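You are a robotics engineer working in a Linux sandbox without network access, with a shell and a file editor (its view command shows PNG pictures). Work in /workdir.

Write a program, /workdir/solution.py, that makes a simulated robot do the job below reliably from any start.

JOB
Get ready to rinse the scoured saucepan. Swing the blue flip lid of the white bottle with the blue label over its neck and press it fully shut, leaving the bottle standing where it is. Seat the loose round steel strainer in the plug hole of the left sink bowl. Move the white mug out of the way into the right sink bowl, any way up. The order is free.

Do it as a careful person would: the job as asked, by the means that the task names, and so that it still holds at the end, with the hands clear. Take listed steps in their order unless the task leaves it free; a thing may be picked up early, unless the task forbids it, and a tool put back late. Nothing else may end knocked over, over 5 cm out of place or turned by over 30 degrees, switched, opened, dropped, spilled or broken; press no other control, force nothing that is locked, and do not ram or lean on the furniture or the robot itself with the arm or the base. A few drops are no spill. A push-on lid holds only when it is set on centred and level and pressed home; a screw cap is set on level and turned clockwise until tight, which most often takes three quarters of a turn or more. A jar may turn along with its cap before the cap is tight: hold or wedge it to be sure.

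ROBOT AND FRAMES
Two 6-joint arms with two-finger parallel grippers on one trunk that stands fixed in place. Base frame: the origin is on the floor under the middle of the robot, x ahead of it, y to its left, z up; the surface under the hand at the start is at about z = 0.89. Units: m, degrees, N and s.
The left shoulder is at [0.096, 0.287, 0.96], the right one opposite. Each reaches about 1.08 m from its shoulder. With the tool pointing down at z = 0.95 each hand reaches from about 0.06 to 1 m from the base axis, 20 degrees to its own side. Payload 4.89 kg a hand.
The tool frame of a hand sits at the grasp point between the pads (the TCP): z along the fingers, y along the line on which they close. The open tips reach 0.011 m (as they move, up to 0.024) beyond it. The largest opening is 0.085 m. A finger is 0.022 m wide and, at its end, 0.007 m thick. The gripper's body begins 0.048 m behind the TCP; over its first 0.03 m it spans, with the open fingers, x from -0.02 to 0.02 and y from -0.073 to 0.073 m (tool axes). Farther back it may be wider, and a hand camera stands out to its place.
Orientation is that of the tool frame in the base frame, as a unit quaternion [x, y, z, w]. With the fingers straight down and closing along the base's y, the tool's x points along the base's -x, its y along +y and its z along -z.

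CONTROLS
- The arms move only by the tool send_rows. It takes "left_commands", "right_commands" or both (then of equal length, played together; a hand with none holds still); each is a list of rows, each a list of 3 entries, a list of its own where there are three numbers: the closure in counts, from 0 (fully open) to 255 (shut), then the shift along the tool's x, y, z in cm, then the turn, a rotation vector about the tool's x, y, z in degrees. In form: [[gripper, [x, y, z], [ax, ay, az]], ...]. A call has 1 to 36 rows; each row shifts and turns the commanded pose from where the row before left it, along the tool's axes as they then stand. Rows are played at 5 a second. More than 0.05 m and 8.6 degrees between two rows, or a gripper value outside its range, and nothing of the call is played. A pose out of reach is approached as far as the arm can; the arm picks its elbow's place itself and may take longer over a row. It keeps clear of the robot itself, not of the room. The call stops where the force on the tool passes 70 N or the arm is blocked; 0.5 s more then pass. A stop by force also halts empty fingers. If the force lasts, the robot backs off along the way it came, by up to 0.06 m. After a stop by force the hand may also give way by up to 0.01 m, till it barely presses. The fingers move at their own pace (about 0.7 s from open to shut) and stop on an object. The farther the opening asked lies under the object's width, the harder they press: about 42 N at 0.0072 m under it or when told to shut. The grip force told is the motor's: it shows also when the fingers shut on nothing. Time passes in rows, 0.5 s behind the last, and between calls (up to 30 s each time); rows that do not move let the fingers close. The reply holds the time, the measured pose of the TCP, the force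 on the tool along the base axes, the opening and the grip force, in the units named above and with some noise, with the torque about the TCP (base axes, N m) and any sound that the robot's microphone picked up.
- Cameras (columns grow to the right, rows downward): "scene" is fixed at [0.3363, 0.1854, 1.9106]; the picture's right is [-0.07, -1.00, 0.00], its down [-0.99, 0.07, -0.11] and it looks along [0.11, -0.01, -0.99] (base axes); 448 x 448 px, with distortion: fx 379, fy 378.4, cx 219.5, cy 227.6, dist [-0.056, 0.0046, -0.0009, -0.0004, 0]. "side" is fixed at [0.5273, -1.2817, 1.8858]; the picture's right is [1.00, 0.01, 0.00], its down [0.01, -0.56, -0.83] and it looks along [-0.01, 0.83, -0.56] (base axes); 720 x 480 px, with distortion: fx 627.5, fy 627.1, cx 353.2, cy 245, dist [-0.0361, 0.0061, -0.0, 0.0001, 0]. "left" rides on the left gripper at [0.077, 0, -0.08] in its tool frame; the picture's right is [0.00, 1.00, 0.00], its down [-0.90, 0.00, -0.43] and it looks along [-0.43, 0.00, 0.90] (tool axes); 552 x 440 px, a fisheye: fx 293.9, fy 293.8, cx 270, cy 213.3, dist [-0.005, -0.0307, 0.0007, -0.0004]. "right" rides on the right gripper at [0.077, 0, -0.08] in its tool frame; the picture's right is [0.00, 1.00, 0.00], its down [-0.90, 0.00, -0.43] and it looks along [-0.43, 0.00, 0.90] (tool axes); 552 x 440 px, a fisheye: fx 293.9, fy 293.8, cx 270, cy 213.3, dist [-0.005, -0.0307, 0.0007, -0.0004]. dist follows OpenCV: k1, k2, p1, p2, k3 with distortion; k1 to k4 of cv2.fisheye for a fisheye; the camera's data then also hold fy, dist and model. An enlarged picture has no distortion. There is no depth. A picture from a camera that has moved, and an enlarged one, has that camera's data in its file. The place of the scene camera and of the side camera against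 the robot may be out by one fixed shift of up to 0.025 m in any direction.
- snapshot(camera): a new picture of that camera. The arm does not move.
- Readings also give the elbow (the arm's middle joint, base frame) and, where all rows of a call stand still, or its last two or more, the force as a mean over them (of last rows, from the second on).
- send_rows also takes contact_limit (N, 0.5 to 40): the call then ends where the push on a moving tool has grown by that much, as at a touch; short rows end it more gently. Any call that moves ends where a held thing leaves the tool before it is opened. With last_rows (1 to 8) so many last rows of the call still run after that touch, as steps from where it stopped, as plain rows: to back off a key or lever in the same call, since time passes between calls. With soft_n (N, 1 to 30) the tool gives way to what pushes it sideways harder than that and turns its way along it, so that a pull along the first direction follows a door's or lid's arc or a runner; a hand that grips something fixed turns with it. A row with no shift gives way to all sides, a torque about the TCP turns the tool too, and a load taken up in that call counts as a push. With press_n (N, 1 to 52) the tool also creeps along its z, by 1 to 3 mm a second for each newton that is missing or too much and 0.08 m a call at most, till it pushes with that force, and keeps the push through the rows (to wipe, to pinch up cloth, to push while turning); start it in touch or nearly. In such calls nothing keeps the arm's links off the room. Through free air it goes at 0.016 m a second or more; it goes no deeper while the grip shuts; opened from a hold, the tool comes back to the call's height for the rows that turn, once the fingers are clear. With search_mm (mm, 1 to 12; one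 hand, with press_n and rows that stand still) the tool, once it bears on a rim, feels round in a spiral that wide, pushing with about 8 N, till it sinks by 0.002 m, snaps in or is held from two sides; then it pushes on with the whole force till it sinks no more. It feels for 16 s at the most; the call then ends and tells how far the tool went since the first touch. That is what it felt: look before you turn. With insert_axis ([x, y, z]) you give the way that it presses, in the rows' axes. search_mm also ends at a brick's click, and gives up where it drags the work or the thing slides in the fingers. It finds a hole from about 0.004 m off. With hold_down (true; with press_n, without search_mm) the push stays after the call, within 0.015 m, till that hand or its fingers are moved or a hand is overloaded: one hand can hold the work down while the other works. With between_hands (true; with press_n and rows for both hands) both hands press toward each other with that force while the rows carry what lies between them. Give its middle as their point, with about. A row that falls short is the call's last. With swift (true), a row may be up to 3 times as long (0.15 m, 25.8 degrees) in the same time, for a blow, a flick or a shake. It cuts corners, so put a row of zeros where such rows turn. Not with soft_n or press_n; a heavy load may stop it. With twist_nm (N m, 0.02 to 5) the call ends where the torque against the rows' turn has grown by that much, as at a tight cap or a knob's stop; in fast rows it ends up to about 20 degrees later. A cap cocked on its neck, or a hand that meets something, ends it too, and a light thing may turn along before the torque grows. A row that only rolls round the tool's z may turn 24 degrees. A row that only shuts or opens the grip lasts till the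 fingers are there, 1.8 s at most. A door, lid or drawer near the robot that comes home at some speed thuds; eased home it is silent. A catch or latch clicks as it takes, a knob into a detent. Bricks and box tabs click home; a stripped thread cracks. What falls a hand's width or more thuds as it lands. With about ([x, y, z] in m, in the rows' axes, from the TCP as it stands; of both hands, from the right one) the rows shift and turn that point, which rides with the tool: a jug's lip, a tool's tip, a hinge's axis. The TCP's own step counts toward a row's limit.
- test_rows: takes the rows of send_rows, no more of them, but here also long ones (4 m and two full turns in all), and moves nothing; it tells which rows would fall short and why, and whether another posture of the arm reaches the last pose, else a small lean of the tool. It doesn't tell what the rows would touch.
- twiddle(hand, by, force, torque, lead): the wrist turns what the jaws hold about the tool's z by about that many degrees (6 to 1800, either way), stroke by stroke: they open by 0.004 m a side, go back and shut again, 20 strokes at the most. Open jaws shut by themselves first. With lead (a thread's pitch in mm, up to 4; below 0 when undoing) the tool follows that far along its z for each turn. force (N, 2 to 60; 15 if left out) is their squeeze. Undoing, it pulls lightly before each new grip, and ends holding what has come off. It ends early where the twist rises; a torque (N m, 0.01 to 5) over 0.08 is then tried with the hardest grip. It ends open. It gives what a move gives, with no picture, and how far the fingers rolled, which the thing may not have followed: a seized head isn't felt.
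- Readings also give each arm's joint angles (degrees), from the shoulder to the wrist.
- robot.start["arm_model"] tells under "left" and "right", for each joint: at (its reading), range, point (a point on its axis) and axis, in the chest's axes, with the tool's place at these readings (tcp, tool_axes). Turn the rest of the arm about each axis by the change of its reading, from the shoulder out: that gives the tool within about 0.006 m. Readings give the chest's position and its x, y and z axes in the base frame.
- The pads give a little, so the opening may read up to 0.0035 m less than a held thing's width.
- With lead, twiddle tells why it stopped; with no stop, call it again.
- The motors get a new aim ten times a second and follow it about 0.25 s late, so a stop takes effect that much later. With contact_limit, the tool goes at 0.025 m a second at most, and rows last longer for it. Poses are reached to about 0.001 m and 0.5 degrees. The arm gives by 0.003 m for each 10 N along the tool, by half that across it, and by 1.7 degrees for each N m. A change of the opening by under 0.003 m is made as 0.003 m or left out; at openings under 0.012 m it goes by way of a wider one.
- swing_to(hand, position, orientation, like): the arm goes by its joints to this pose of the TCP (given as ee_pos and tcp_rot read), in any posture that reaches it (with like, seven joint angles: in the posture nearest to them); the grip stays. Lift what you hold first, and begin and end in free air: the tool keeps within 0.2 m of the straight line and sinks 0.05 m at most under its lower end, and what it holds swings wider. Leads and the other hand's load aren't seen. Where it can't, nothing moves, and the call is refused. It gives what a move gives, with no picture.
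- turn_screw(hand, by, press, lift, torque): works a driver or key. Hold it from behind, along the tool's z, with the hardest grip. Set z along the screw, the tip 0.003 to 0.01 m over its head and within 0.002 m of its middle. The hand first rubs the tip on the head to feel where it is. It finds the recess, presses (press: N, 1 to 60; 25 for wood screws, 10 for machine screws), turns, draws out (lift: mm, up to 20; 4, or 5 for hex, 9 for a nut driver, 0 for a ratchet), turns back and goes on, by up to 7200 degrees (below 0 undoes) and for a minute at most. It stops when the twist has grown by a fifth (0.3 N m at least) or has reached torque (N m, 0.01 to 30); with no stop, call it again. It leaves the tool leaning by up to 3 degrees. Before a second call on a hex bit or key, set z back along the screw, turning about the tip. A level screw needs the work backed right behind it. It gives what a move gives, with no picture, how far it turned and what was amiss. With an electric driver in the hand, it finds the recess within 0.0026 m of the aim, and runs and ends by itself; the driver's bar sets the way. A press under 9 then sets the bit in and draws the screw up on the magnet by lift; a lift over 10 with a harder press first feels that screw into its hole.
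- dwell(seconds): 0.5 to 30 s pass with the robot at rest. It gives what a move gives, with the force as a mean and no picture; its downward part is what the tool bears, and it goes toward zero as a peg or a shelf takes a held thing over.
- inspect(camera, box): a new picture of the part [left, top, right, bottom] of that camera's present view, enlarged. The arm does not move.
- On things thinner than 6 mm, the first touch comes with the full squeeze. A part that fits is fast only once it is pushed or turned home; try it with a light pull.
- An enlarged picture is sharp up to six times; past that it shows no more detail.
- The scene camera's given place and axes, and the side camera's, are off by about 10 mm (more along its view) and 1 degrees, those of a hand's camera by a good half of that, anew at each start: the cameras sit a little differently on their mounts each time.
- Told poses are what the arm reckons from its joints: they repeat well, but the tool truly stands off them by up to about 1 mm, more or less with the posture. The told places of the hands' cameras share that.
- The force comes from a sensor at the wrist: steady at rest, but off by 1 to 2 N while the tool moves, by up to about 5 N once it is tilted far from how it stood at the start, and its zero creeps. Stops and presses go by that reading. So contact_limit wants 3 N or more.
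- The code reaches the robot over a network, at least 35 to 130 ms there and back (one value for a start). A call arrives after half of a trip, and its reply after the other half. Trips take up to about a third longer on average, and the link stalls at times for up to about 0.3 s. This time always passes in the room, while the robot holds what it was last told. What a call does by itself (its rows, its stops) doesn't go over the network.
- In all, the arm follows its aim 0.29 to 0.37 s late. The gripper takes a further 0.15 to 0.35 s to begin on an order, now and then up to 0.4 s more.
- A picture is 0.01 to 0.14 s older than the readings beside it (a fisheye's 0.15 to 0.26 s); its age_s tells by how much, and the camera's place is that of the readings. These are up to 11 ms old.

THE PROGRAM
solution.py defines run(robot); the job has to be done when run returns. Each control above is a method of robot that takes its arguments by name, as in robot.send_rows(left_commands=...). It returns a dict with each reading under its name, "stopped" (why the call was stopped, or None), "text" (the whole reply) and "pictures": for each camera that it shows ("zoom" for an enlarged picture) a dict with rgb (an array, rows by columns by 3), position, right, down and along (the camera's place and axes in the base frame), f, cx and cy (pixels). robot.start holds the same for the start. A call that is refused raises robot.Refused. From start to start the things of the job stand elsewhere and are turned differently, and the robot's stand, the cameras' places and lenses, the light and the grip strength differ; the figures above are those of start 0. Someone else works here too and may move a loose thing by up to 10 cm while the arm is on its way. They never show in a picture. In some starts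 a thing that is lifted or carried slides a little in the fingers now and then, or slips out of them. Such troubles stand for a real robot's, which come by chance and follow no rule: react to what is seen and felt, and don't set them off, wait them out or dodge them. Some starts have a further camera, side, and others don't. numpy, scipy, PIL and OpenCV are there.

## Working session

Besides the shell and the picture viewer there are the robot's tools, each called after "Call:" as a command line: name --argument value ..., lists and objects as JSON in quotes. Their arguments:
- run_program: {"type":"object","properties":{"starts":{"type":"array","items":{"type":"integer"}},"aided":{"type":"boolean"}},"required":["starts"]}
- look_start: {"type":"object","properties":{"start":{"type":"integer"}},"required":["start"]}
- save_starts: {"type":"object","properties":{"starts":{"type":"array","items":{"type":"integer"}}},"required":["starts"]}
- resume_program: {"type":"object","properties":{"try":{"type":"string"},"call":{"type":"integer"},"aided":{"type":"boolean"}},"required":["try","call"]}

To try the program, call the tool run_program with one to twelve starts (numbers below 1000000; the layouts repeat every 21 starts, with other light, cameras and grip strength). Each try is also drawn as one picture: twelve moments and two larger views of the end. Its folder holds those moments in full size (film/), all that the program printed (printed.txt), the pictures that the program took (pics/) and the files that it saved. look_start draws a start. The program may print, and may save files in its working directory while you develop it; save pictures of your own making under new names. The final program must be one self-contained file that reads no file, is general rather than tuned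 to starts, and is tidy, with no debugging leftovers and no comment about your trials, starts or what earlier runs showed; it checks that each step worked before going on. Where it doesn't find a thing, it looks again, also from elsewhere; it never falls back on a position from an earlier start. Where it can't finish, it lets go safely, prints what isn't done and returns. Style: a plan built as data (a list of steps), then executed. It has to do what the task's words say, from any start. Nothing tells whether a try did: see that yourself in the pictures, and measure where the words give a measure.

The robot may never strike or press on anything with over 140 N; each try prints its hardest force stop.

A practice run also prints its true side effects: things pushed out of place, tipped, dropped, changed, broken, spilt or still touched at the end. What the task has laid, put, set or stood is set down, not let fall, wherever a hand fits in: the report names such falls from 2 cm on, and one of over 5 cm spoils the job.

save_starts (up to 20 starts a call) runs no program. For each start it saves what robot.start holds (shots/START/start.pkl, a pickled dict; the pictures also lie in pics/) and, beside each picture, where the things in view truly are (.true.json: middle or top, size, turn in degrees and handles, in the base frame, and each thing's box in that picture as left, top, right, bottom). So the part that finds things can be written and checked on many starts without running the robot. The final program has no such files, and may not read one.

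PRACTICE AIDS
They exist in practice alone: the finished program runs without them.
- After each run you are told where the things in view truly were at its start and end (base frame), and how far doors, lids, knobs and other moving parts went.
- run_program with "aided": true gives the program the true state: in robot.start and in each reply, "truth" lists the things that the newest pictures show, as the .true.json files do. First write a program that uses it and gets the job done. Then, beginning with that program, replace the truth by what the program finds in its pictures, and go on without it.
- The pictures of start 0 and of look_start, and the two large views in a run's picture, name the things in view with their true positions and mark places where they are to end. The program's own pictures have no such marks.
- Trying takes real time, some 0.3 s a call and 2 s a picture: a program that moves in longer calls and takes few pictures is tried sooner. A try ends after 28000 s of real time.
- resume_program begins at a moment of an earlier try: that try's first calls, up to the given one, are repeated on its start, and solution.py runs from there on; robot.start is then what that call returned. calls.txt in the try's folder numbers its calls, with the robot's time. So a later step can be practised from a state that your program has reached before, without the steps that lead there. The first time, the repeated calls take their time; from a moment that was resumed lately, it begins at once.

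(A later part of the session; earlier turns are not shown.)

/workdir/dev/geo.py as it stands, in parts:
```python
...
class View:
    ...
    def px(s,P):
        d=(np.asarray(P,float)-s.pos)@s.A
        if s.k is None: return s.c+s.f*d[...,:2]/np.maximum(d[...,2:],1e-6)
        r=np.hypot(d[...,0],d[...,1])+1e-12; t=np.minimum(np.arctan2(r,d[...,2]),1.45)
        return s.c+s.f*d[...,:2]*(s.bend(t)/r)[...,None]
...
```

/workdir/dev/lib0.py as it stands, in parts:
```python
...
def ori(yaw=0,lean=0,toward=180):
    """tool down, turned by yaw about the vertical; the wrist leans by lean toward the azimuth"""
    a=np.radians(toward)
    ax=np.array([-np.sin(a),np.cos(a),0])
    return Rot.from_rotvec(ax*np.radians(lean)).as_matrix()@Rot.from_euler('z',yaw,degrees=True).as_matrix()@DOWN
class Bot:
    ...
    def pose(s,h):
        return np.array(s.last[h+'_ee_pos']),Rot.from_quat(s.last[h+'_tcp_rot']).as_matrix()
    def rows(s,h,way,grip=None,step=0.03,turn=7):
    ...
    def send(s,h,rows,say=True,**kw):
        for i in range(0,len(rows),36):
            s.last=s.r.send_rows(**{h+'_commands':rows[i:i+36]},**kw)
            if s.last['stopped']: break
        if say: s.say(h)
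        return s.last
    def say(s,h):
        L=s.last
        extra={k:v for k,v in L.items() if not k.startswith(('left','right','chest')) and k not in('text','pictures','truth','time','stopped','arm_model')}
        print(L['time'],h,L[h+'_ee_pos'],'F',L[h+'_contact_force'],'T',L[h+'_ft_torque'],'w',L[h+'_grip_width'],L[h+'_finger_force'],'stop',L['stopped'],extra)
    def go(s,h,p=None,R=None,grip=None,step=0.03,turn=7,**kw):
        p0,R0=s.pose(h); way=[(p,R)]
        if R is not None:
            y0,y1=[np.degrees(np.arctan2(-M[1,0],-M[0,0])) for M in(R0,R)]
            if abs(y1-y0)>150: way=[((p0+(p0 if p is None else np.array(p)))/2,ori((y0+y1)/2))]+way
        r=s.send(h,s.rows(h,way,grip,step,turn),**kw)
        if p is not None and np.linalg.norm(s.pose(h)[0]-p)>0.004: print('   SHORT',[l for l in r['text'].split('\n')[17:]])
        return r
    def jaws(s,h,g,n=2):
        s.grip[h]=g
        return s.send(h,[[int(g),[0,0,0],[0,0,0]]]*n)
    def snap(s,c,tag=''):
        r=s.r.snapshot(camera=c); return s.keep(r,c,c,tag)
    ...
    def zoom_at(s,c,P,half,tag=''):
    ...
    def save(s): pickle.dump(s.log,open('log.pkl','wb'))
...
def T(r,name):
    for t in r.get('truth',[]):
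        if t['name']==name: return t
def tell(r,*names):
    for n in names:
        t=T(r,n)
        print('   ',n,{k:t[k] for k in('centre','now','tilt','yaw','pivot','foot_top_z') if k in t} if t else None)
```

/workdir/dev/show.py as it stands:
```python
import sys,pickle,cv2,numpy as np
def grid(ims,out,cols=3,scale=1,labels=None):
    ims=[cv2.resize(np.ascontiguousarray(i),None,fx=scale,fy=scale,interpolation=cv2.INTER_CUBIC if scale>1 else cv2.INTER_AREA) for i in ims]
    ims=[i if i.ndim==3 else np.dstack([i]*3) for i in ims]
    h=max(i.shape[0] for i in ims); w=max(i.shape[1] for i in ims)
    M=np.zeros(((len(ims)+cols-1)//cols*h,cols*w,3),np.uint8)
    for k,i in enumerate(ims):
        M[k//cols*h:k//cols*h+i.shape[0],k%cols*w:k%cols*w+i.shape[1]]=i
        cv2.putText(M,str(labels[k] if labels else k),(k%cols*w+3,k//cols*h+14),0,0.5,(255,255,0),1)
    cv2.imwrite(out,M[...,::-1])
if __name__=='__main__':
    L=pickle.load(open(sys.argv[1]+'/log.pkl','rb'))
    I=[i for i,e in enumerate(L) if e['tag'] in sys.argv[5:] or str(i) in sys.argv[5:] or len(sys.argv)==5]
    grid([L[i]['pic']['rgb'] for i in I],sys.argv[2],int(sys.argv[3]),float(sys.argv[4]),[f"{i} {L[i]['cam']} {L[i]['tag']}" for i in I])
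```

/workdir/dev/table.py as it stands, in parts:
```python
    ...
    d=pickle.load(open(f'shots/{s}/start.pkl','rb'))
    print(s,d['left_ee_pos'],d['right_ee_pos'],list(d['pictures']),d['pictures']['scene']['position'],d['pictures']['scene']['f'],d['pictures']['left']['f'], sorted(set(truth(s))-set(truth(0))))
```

View /workdir/dev/a.png

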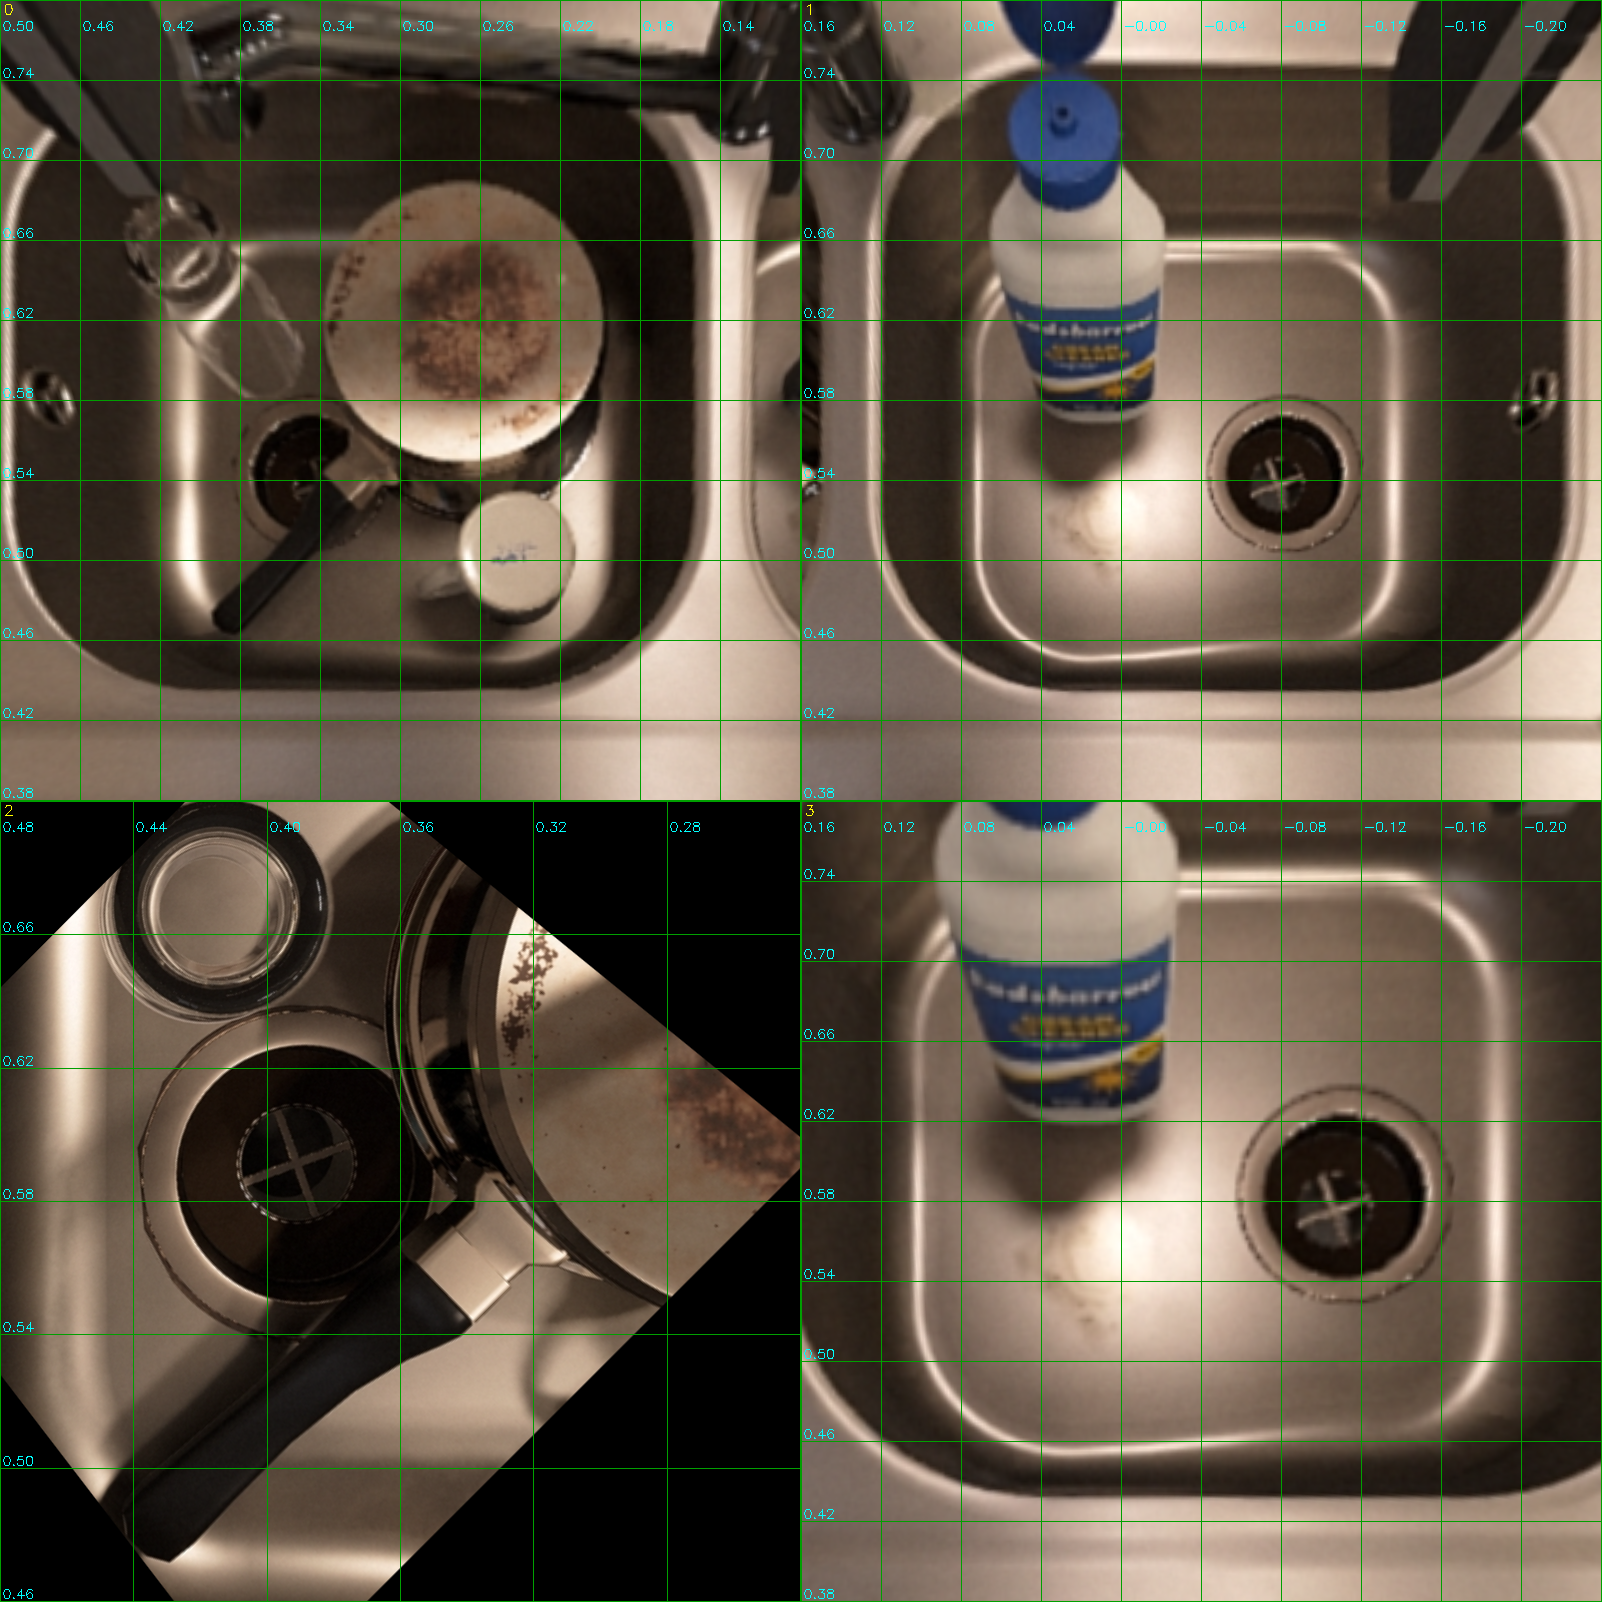

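View /workdir/dev/b.png

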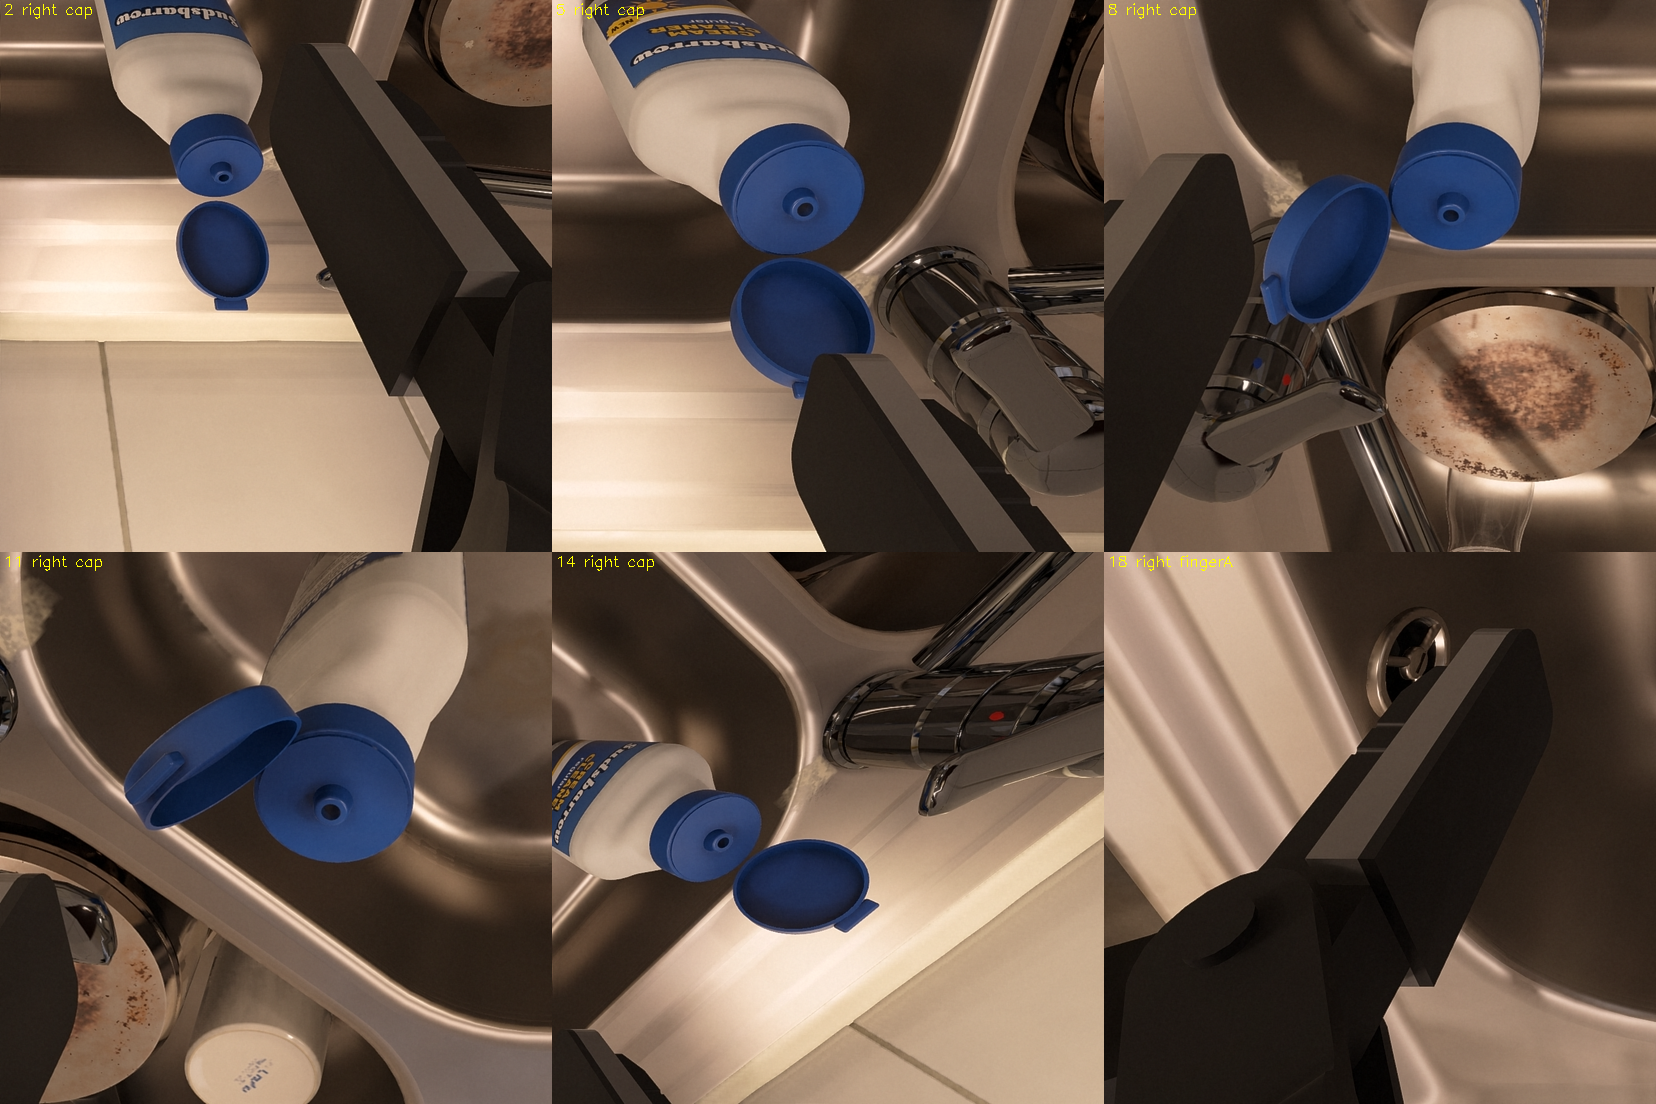

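```bash
cd /workdir; cat > dev/e5.py <<'E'
def run(robot):
    b=Bot(robot); h='left'
    def at(h,p,R,**k):
        b.go(h,p,R,**k); b.last=robot.dwell(seconds=0.5)
    P=np.array([0.33,-0.45,1.10])
    for yaw,g in((0,0),(90,0),(90,222)):
        R=ori(yaw,38,90); at('right',P,R,grip=g); b.jaws('right',g,4); b.zoom_at('side',P-R[:,2]*0.10,85,'gripper')
    at('right',[0.33,-0.50,1.15],ori(),grip=0)
    S=robot.start
    piv=np.array(T(S,'cream cleaner flip lid')['pivot'])
    R=ori(90); tip=np.array([0,0,0.024])
    b.go(h,[0.47,0.3,1.12],ori(),grip=255)
    b.go(h,piv+[0.055,-0.002,0.10]+tip,R)
    b.go(h,piv+[0.055,-0.002,0.012]+tip,R,contact_limit=5)
    b.snap('scene')
    way=[]
    for a in range(35,156,4):
        c=0.0424*np.array([np.cos(np.radians(a)),0,np.sin(np.radians(a))])
        way.append((piv+c+[0.007,-0.002,-0.012+max(0,a-90)/90*0.012]+tip,R))
    r=b.send(h,b.rows(h,way,step=0.004)); tell(r,'cream cleaner','cream cleaner flip lid')
    b.go(h,piv+[-0.024,0,0.026]+tip)
    r=b.go(h,piv+[-0.024,0,0.005]+tip,step=0.001,contact_limit=3); tell(r,'cream cleaner','cream cleaner flip lid'); print(r['text'].split('\n')[17:])
    for f in(5,10,15,20,30):
        r=b.send(h,[[255,[0,0,0],[0,0,0]]]*5,press_n=f); tell(r,'cream cleaner','cream cleaner flip lid'); print(r['text'].split('\n')[17:])
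    r=b.go(h,piv+[-0.024,0,0.10]+tip); tell(r,'cream cleaner','cream cleaner flip lid')
    at(h,[0.65,-0.05,1.06],R,grip=0); b.zoom_at(h,piv+[-0.02,0,0],80,'shut')
    # mug
    M=np.array([0.5133,0.2425,0.854]); R=ori(-24)
    b.go(h,[0.52,0.1,1.10],ori(30))
    b.go(h,M+[0,0,0.10],R)
    at(h,M+[0,0,0.04],R); b.snap(h,'mug')
    r=b.go(h,M+[0,0,-0.014],R,contact_limit=4)
    r=b.jaws(h,255,5); tell(r,'mug'); b.snap(h,'mug')
    r=b.go(h,M+[0,0,0.14],R,step=0.015); tell(r,'mug'); r=robot.dwell(seconds=1); b.last=r; b.say(h)
    D=np.array([0.525,-0.02,0.854])
    r=b.go(h,D+[0,0,0.14],R,step=0.02); tell(r,'mug')
    r=b.go(h,D+[0,0,0.0],R,step=0.02); tell(r,'mug')
    r=b.go(h,D+[0,0,-0.02],R,step=0.002,contact_limit=4); tell(r,'mug')
    r=b.jaws(h,0,4); tell(r,'mug')
    b.go(h,D+[0,0,0.14],R); b.snap(h,'mug')
    b.snap('scene')
    # strainer
    K=np.array([0.3284,0.3735,0.9185]); R=ori(-20,12,165)
    b.go(h,K+[0,0,0.10],R,grip=170)
    at(h,K-R[:,2]*0.05,R); b.snap(h,'str')
    r=b.go(h,K+[0,0,-0.008]-R[:,2]*0.024,R,step=0.003,contact_limit=3); tell(r,'sink strainer')
    r=b.jaws(h,255,5); tell(r,'sink strainer'); b.snap(h,'str')
    r=b.go(h,b.pose(h)[0]+[0,0,0.03],R,step=0.005); tell(r,'sink strainer'); b.snap(h,'str'); b.zoom_at('side',b.pose(h)[0],40,'str')
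    b.save()
E
cat dev/lib0.py dev/e5.py > solution.py
```

```text
(no output)
```

Call:
run_program --starts '[0]' --aided true

```text
start 0: the program ran to its end; ended at 100 s after 57 calls; force stops 0; side effects: left strainer is still touched; picture: runs/008_start0/film.png
truly, at the start (base frame, m): cream cleaner flip lid middle [0.673, 0.02, 0.995], turned to 120.0 degrees (shut 0.0, open 150.0); sink strainer middle [0.329, 0.373, 0.91], turned -173.0 degrees; left plug hole top [0.584, 0.385, 0.749], turned -90.0 degrees; mug middle [0.51, 0.258, 0.813], turned 102.0 degrees; right sink bowl top [0.594, -0.051, 0.773], turned -90.0 degrees; cream cleaner middle [0.64, 0.02, 0.876], turned -90.0 degrees; tap spout middle [0.691, 0.194, 0.954], turned to 0.0 degrees (shut 0.0, open 113.0); tap lever middle [0.721, 0.12, 0.988], turned to -0.0 degrees (shut 0.0, open 24.0); sponge middle [0.5, -0.345, 0.916]; drinking glass middle [0.665, 0.419, 0.829], turned -90.0 degrees; tap heat control middle [0.733, 0.131, 0.963], turned to 45.0 degrees (shut 45.0, open -45.0); saucepan middle [0.588, 0.322, 0.818], turned 134.0 degrees; soap pump middle [0.801, -0.175, 0.976], slid to -0.0 (shut 0.0, open 0.013); steel scourer middle [0.613, -0.344, 0.915]; washing-up liquid middle [0.715, -0.345, 1.012], turned -15.0 degrees
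truly, at the end (base frame, m): cream cleaner flip lid middle [0.64, 0.02, 0.983], turned to -0.0 degrees (shut 0.0, open 150.0); sink strainer middle [0.329, 0.374, 0.94], turned -173.0 degrees; left plug hole top [0.584, 0.385, 0.749], turned -90.0 degrees; mug middle [0.516, 0.248, 0.814], turned 116.0 degrees; right sink bowl top [0.594, -0.051, 0.773], turned -90.0 degrees; lamp switch middle [0.1, 0.595, 1.03], turned to 8.0 degrees (shut -8.0, open 8.0); sponge middle [0.5, -0.345, 0.916]; saucepan middle [0.592, 0.321, 0.818], turned 136.0 degrees; drinking glass middle [0.665, 0.419, 0.829], turned -90.0 degrees; dishwasher power button middle [0.314, -0.55, 0.771], slid to -0.0 (shut 0.0, open 0.002); dishwasher program dial middle [0.305, -0.61, 0.777], turned to 0.0 degrees (shut 0.0, open 240.0); steel scourer middle [0.613, -0.344, 0.915]; tap spout middle [0.691, 0.194, 0.954], turned to 0.0 degrees (shut 0.0, open 113.0); washing-up liquid middle [0.715, -0.345, 1.012], turned -15.0 degrees
truly, parts that move: cream cleaner flip lid turns from 0 (shut) to 150 (open) degrees: 120 at the start, -0 to 120 on the way, -0 at the end; tap spout turns from 0 (shut) to 113 (open) degrees: 0 at the start, 0 to 0 on the way, 0 at the end; tap lever turns from 0 (shut) to 24 (open) degrees: -0 at the start, -0 to -0 on the way, -0 at the end; tap heat control turns from 45 (shut) to -45 (open) degrees: 45 at the start, 45 to 45 on the way, 45 at the end; soap pump slides from 0 (shut) to 13 (open) mm: -0 at the start, -0 to -0 on the way, -0 at the end; lamp switch turns from -8 (shut) to 8 (open) degrees: 8 at the start, 8 to 8 on the way, 8 at the end; dishwasher power button slides from 0 (shut) to 2 (open) mm: -0 at the start, -0 to -0 on the way, -0 at the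 end; dishwasher program dial turns from 0 (shut) to 240 (open) degrees: 0 at the start, 0 to 0 on the way, 0 at the end
]", 'chest position: [0.0002, -0.0001, 0.9601]', 'chest axes: [[1.0, 0.0, -0.0001], [0.0, 1.0, 0.0], [0.0001, 0.0, 1.0]]', 'heard: thud', 'stopped in row 10 (left hand): the held thing left the tool; the commanded pose is now the measured one']
    mug {'centre': [0.516, 0.248, 0.814], 'tilt': 180, 'yaw': 116.0, 'foot_top_z': [0.773, 0.854]}
72.7 left [0.5134, 0.2424, 0.9775] F [-0.9, -0.2, 0.4] T [0.04, -0.14, 0.01] w 0.0 34.0 stop None {}
76.3 left [0.5255, -0.0208, 0.9941] F [0.0, -0.2, 0.4] T [0.02, 0.01, 0.01] w 0.0 33.4 stop None {}
    mug {'centre': [0.516, 0.248, 0.814], 'tilt': 180, 'yaw': 116.0, 'foot_top_z': [0.773, 0.854]}
78.6 left [0.5249, -0.0192, 0.8544] F [-1.1, -0.5, 0.6] T [0.09, -0.17, 0.02] w 0.0 33.7 stop None {}
    mug {'centre': [0.516, 0.248, 0.814], 'tilt': 180, 'yaw': 116.0, 'foot_top_z': [0.773, 0.854]}
81.5 left [0.5244, -0.0207, 0.8336] F [-0.7, 0.0, 1.2] T [0.0, -0.1, 0.02] w 0.0 33.7 stop None {}
    mug {'centre': [0.516, 0.248, 0.814], 'tilt': 180, 'yaw': 116.0, 'foot_top_z': [0.773, 0.854]}
83.8 left [0.5243, -0.0207, 0.8336] F [-0.6, 0.1, 0.9] T [-0.01, -0.09, 0.01] w 0.0851 0.1 stop None {}
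    mug {'centre': [0.516, 0.248, 0.814], 'tilt': 180, 'yaw': 116.0, 'foot_top_z': [0.773, 0.854]}
85.7 left [0.5256, -0.0198, 0.9933] F [0.2, -0.4, 0.4] T [0.06, 0.03, 0.01] w 0.0851 0.0 stop None {}
89.6 left [0.3285, 0.3736, 1.0185] F [-1.7, -0.3, 0.7] T [0.07, -0.22, 0.03] w 0.0288 0.0 stop None {}
90.7 left [0.3181, 0.3765, 0.9689] F [-2.0, -0.5, 0.7] T [0.09, -0.25, 0.05] w 0.0288 0.0 stop None {}
95.3 left [0.3241, 0.3752, 0.9351] F [-1.4, -0.9, 1.6] T [0.12, -0.19, 0.05] w 0.0288 0.1 stop stopped in row 12 (left hand): the force on the tool changed by as much as was asked; the commanded pose now lies on the row's line, as far along as the tool got {'stopped in row 12 (left hand)': "the force on the tool changed by as much as was asked; the commanded pose now lies on the row's line, as far along as the tool got"}
    sink strainer {'centre': [0.328, 0.373, 0.91], 'tilt': 0, 'yaw': -173.0, 'foot_top_z': [0.9, 0.92]}
97.6 left [0.3241, 0.3752, 0.9351] F [-1.8, -0.8, 1.1] T [0.13, -0.21, 0.05] w 0.0115 42.0 stop None {}
    sink strainer {'centre': [0.329, 0.374, 0.91], 'tilt': 0, 'yaw': -173.0, 'foot_top_z': [0.9, 0.92]}
99.8 left [0.3241, 0.3754, 0.9657] F [-1.8, -0.4, 0.3] T [0.06, -0.23, 0.03] w 0.0115 42.3 stop None {}
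    sink strainer {'centre': [0.329, 0.374, 0.94], 'tilt': 0, 'yaw': -173.0, 'foot_top_z': [0.93, 0.95]}
```

```bash
cd /workdir; cat runs/008_start0/printed.txt | sed "s/'//g; s/cream cleaner//; s/\"left joints allow.*1.0\]\]//" | cut -c1-420 | sed -n 11,42p; python3 dev/show.py runs/008_start0 dev/a.png 3 0.76 gripper;  python3 dev/show.py runs/008_start0 dev/b.png 4 0.7 shut mug str
```

```text
38.0 left [0.6286, 0.019, 1.0194] F [0.1, 0.6, 0.9] T [-0.07, 0.01, 0.01] w 0.0 33.5 stop None {}
     {centre: [0.64, 0.02, 0.876], tilt: 0, yaw: -90.0, foot_top_z: [0.773, 0.978]}
     flip lid {centre: [0.641, 0.02, 0.987], now: 11.9, pivot: [0.66, 0.02, 0.98]}
38.9 left [0.636, 0.0194, 1.0299] F [-0.4, -0.4, 0.1] T [0.06, -0.06, 0.0] w 0.0 33.7 stop None {}
43.4 left [0.6358, 0.019, 1.014] F [-0.4, 0.0, 1.7] T [0.02, -0.09, 0.02] w 0.0 33.2 stop stopped in row 20 (left hand): the force on the tool changed by as much as was asked; the commanded pose now lies on the rows line, as far along as the tool got {stopped in row 20 (left hand): "the force on the tool changed by as much as was asked; the commanded pose now lies on the rows line, as far along as the tool got"}
   SHORT [, "stopped in row 20 (left hand): the force on the tool changed by as much as was asked; the commanded pose now lies on the rows line, as far along as the tool got"]
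     {centre: [0.64, 0.02, 0.876], tilt: 0, yaw: -90.0, foot_top_z: [0.773, 0.978]}
     flip lid {centre: [0.64, 0.02, 0.985], now: 5.1, pivot: [0.66, 0.02, 0.98]}
[, "stopped in row 20 (left hand): the force on the tool changed by as much as was asked; the commanded pose now lies on the rows line, as far along as the tool got"]
45.1 left [0.6357, 0.019, 1.0137] F [-0.7, 0.3, 4.5] T [0.03, -0.04, 0.02] w 0.0 33.7 stop None {}
     {centre: [0.64, 0.02, 0.876], tilt: 0, yaw: -90.0, foot_top_z: [0.773, 0.978]}
     flip lid {centre: [0.64, 0.02, 0.985], now: 4.9, pivot: [0.66, 0.02, 0.98]}
[right_joint angles: [-44.9, -33.6, 0.0, 112.0, 78.3, 90.1, -45.2], right_elbow: [-0.1021, -0.249, 1.3142], ]
46.8 left [0.6355, 0.0192, 1.0135] F [-1.7, 1.0, 10.6] T [0.05, -0.02, 0.02] w 0.0 33.4 stop None {}
     {centre: [0.64, 0.02, 0.876], tilt: 0, yaw: -90.0, foot_top_z: [0.773, 0.978]}
     flip lid {centre: [0.64, 0.02, 0.985], now: 4.4, pivot: [0.66, 0.02, 0.98]}
[right_joint angles: [-44.9, -33.6, 0.0, 112.0, 78.3, 90.1, -45.2], right_elbow: [-0.1021, -0.249, 1.3142], ]
48.5 left [0.6354, 0.0192, 1.0133] F [-2.3, 1.2, 14.4] T [0.05, -0.01, 0.03] w 0.0 31.1 stop None {}
     {centre: [0.64, 0.02, 0.876], tilt: 0, yaw: -90.0, foot_top_z: [0.773, 0.978]}
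     flip lid {centre: [0.64, 0.02, 0.985], now: 4.1, pivot: [0.66, 0.02, 0.98]}
[right_joint angles: [-44.9, -33.6, 0.0, 112.0, 78.3, 90.1, -45.2], right_elbow: [-0.1021, -0.249, 1.3142], ]
50.2 left [0.6353, 0.0192, 1.0131] F [-2.6, 1.5, 19.0] T [0.09, 0.02, 0.01] w 0.0 31.7 stop None {}
     {centre: [0.64, 0.02, 0.876], tilt: 0, yaw: -90.0, foot_top_z: [0.773, 0.978]}
     flip lid {centre: [0.64, 0.02, 0.985], now: 3.7, pivot: [0.66, 0.02, 0.98]}
[right_joint angles: [-44.9, -33.6, 0.0, 112.0, 78.3, 90.1, -45.2], right_elbow: [-0.1021, -0.249, 1.3142], ]
52.0 left [0.6356, 0.0191, 1.0114] F [-4.3, 2.1, 31.0] T [0.12, -0.07, 0.02] w 0.0 31.9 stop None {heard: click}
     {centre: [0.64, 0.02, 0.876], tilt: 0, yaw: -90.0, foot_top_z: [0.773, 0.979]}
     flip lid {centre: [0.64, 0.02, 0.983], now: -0.0, pivot: [0.661, 0.02, 0.98]}
[right_joint angles: [-44.9, -33.6, 0.0, 112.0, 78.3, 90.1, -45.2], right_elbow: [-0.1021, -0.249, 1.3142], , heard: click]
53.5 left [0.6369, 0.021, 1.0894] F [-0.7, 0.1, -0.1] T [-0.02, -0.1, 0.0] w 0.0 33.7 stop None {}
   SHORT []
     {centre: [0.64, 0.02, 0.876], tilt: 0, yaw: -90.0, foot_top_z: [0.773, 0.978]}
```

View /workdir/dev/a.png

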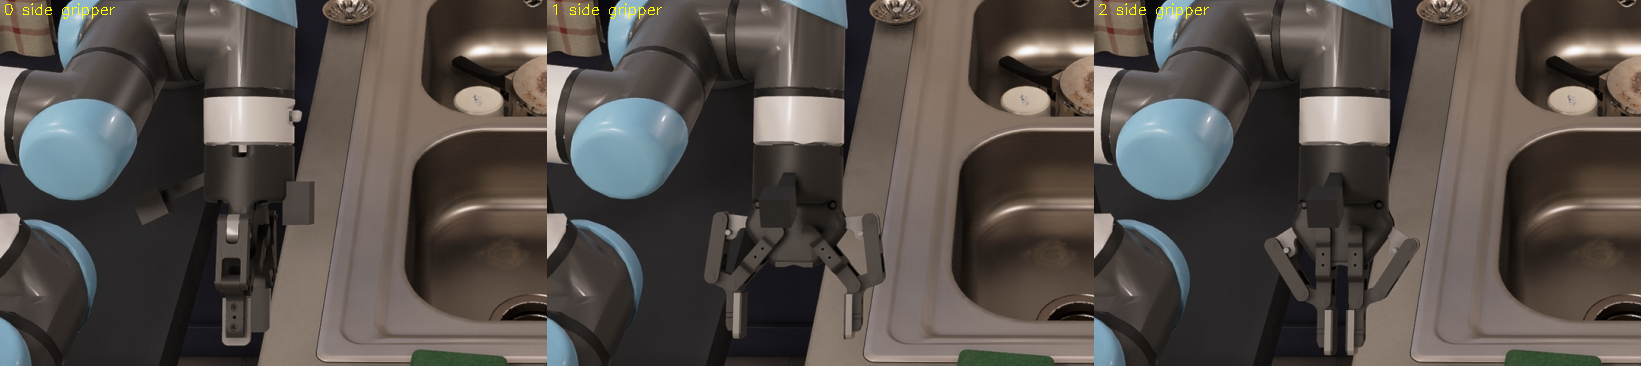

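View /workdir/dev/b.png

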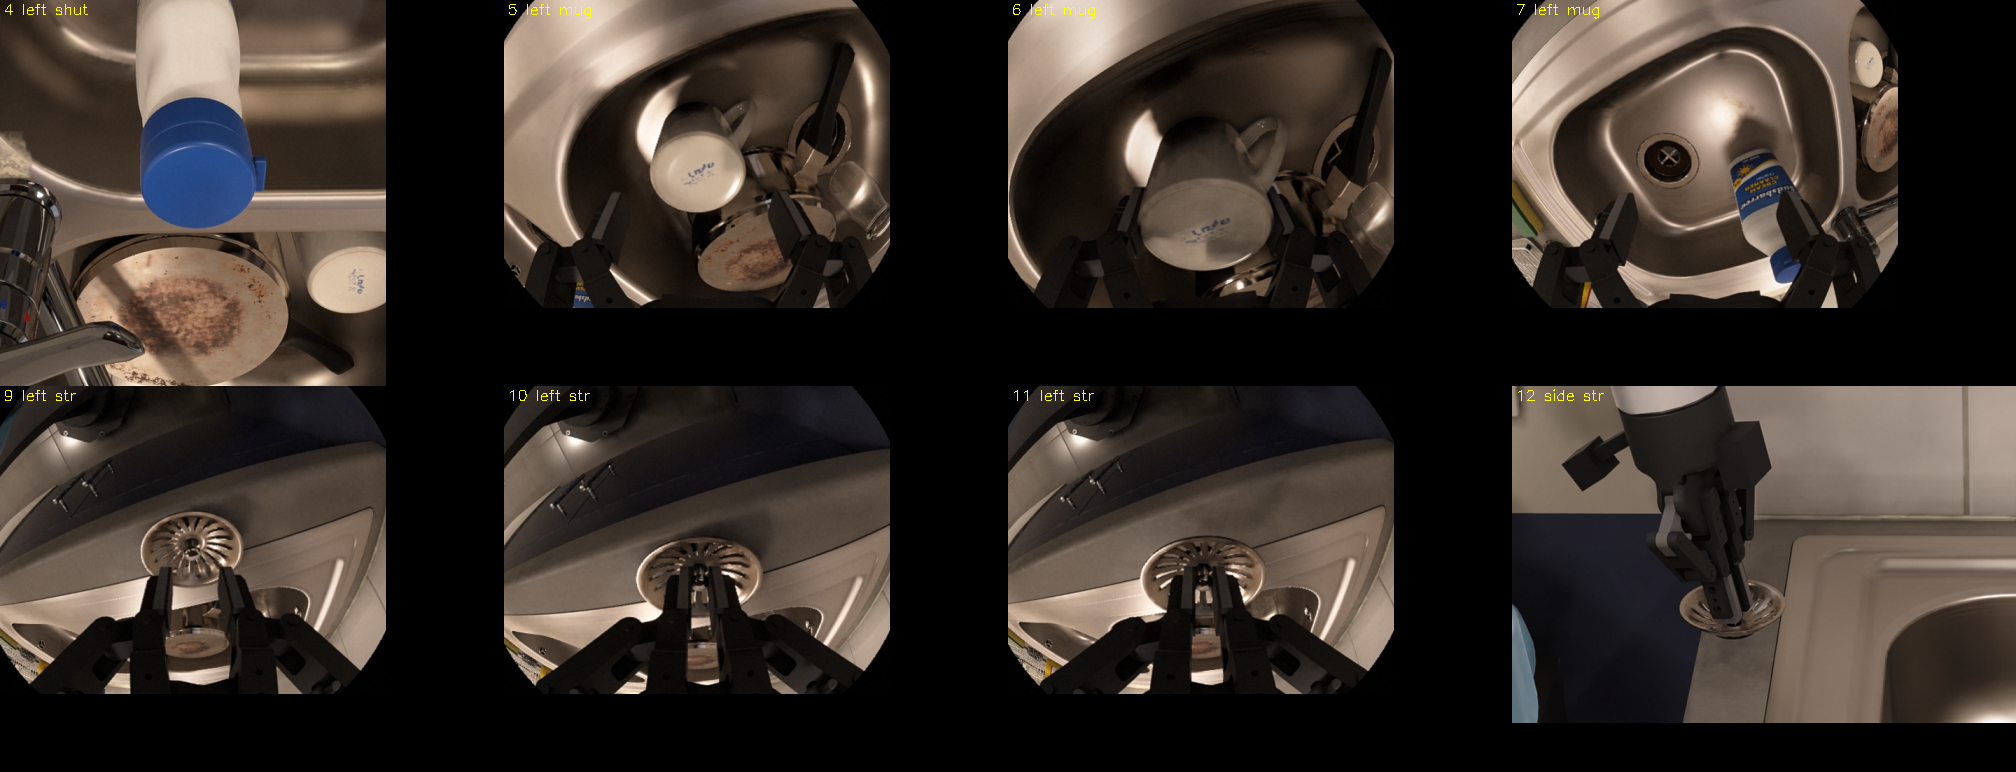

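```bash
cd /workdir; cat runs/008_start0/printed.txt | sed "s/'//g; s/cream cleaner//; s/\"left joints allow.*1.0\]\]//" | cut -c1-420 | sed -n 43,58p; python3 - <<'E'
import sys; sys.path.insert(0,'dev')
from geo import *
from show import grid
L=pickle.load(open('runs/008_start0/log.pkl','rb'))
ims=[]
for i,ax in((0,0),(1,1),(2,1)):
    e=[l for l in L if l['tag']=='gripper'][i]; v=View(e['pic']); p=np.array(e['state']['right_ee_pos']); R=Rot.from_quat(e['state']['right_tcp_rot']).as_matrix()
    a=np.arange(-0.13,0.13,0.0005); z=np.arange(-0.26,0.06,0.0005)
    P=p+a[None,:,None]*R[:,ax]+z[:,None,None]*R[:,2]; uv=v.px(P).astype(np.float32)
    im=cv2.remap(v.rgb,uv[...,0],uv[...,1],1); im=(255*(im/255)**0.55).astype(np.uint8)
    for g in np.arange(-0.12,0.13,0.02):
        k=int(round((g+.13)/.0005)); cv2.line(im,(k,0),(k,800),(0,120,0),1); cv2.putText(im,'%d'%round(g*1000),(k+1,30),0,0.35,(255,0,0),1)
    for g in np.arange(-0.26,0.06,0.02):
        k=int(round((g+.26)/.0005)); cv2.line(im,(0,k),(800,k),(0,120,0),1); cv2.putText(im,'%d'%round(g*1000),(1,k-2),0,0.35,(255,0,0),1)
    ims.append(im)
grid(ims,'dev/a.png',3,1.15)
E
```

```text
     flip lid {centre: [0.64, 0.02, 0.983], now: -0.0, pivot: [0.66, 0.02, 0.98]}
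54.8 left [0.6496, -0.051, 1.0597] F [-0.7, -0.1, 0.4] T [0.01, -0.09, 0.01] w 0.0851 0.1 stop None {}
58.4 left [0.5209, 0.1, 1.1003] F [-0.7, -0.9, 0.2] T [0.13, -0.09, 0.02] w 0.0851 0.0 stop None {}
60.8 left [0.5121, 0.2422, 0.9542] F [0.0, 0.3, 0.5] T [-0.02, 0.0, 0.01] w 0.0851 0.1 stop None {}
62.1 left [0.513, 0.2426, 0.8935] F [-0.3, -0.1, 0.6] T [0.03, -0.05, 0.02] w 0.0851 0.1 stop None {}
66.0 left [0.5136, 0.2427, 0.8403] F [-0.2, -0.7, 0.9] T [0.12, -0.03, 0.03] w 0.0851 0.1 stop None {}
68.3 left [0.5135, 0.2426, 0.8403] F [-0.1, -0.8, 0.7] T [0.1, -0.03, 0.02] w 0.068 41.8 stop None {}
    mug {centre: [0.51, 0.259, 0.814], tilt: 180, yaw: 103.0, foot_top_z: [0.773, 0.854]}
71.1 left [0.5137, 0.2424, 0.9773] F [-0.3, -0.4, 0.4] T [0.07, -0.05, 0.01] w 0.008 1.6 stop stopped in row 10 (left hand): the held thing left the tool; the commanded pose is now the measured one {heard: thud, stopped in row 10 (left hand): the held thing left the tool; the commanded pose is now the measured one}
   SHORT [, heard: thud, stopped in row 10 (left hand): the held thing left the tool; the commanded pose is now the measured one]
    mug {centre: [0.516, 0.248, 0.814], tilt: 180, yaw: 116.0, foot_top_z: [0.773, 0.854]}
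72.7 left [0.5134, 0.2424, 0.9775] F [-0.9, -0.2, 0.4] T [0.04, -0.14, 0.01] w 0.0 34.0 stop None {}
76.3 left [0.5255, -0.0208, 0.9941] F [0.0, -0.2, 0.4] T [0.02, 0.01, 0.01] w 0.0 33.4 stop None {}
    mug {centre: [0.516, 0.248, 0.814], tilt: 180, yaw: 116.0, foot_top_z: [0.773, 0.854]}
78.6 left [0.5249, -0.0192, 0.8544] F [-1.1, -0.5, 0.6] T [0.09, -0.17, 0.02] w 0.0 33.7 stop None {}
    mug {centre: [0.516, 0.248, 0.814], tilt: 180, yaw: 116.0, foot_top_z: [0.773, 0.854]}
```

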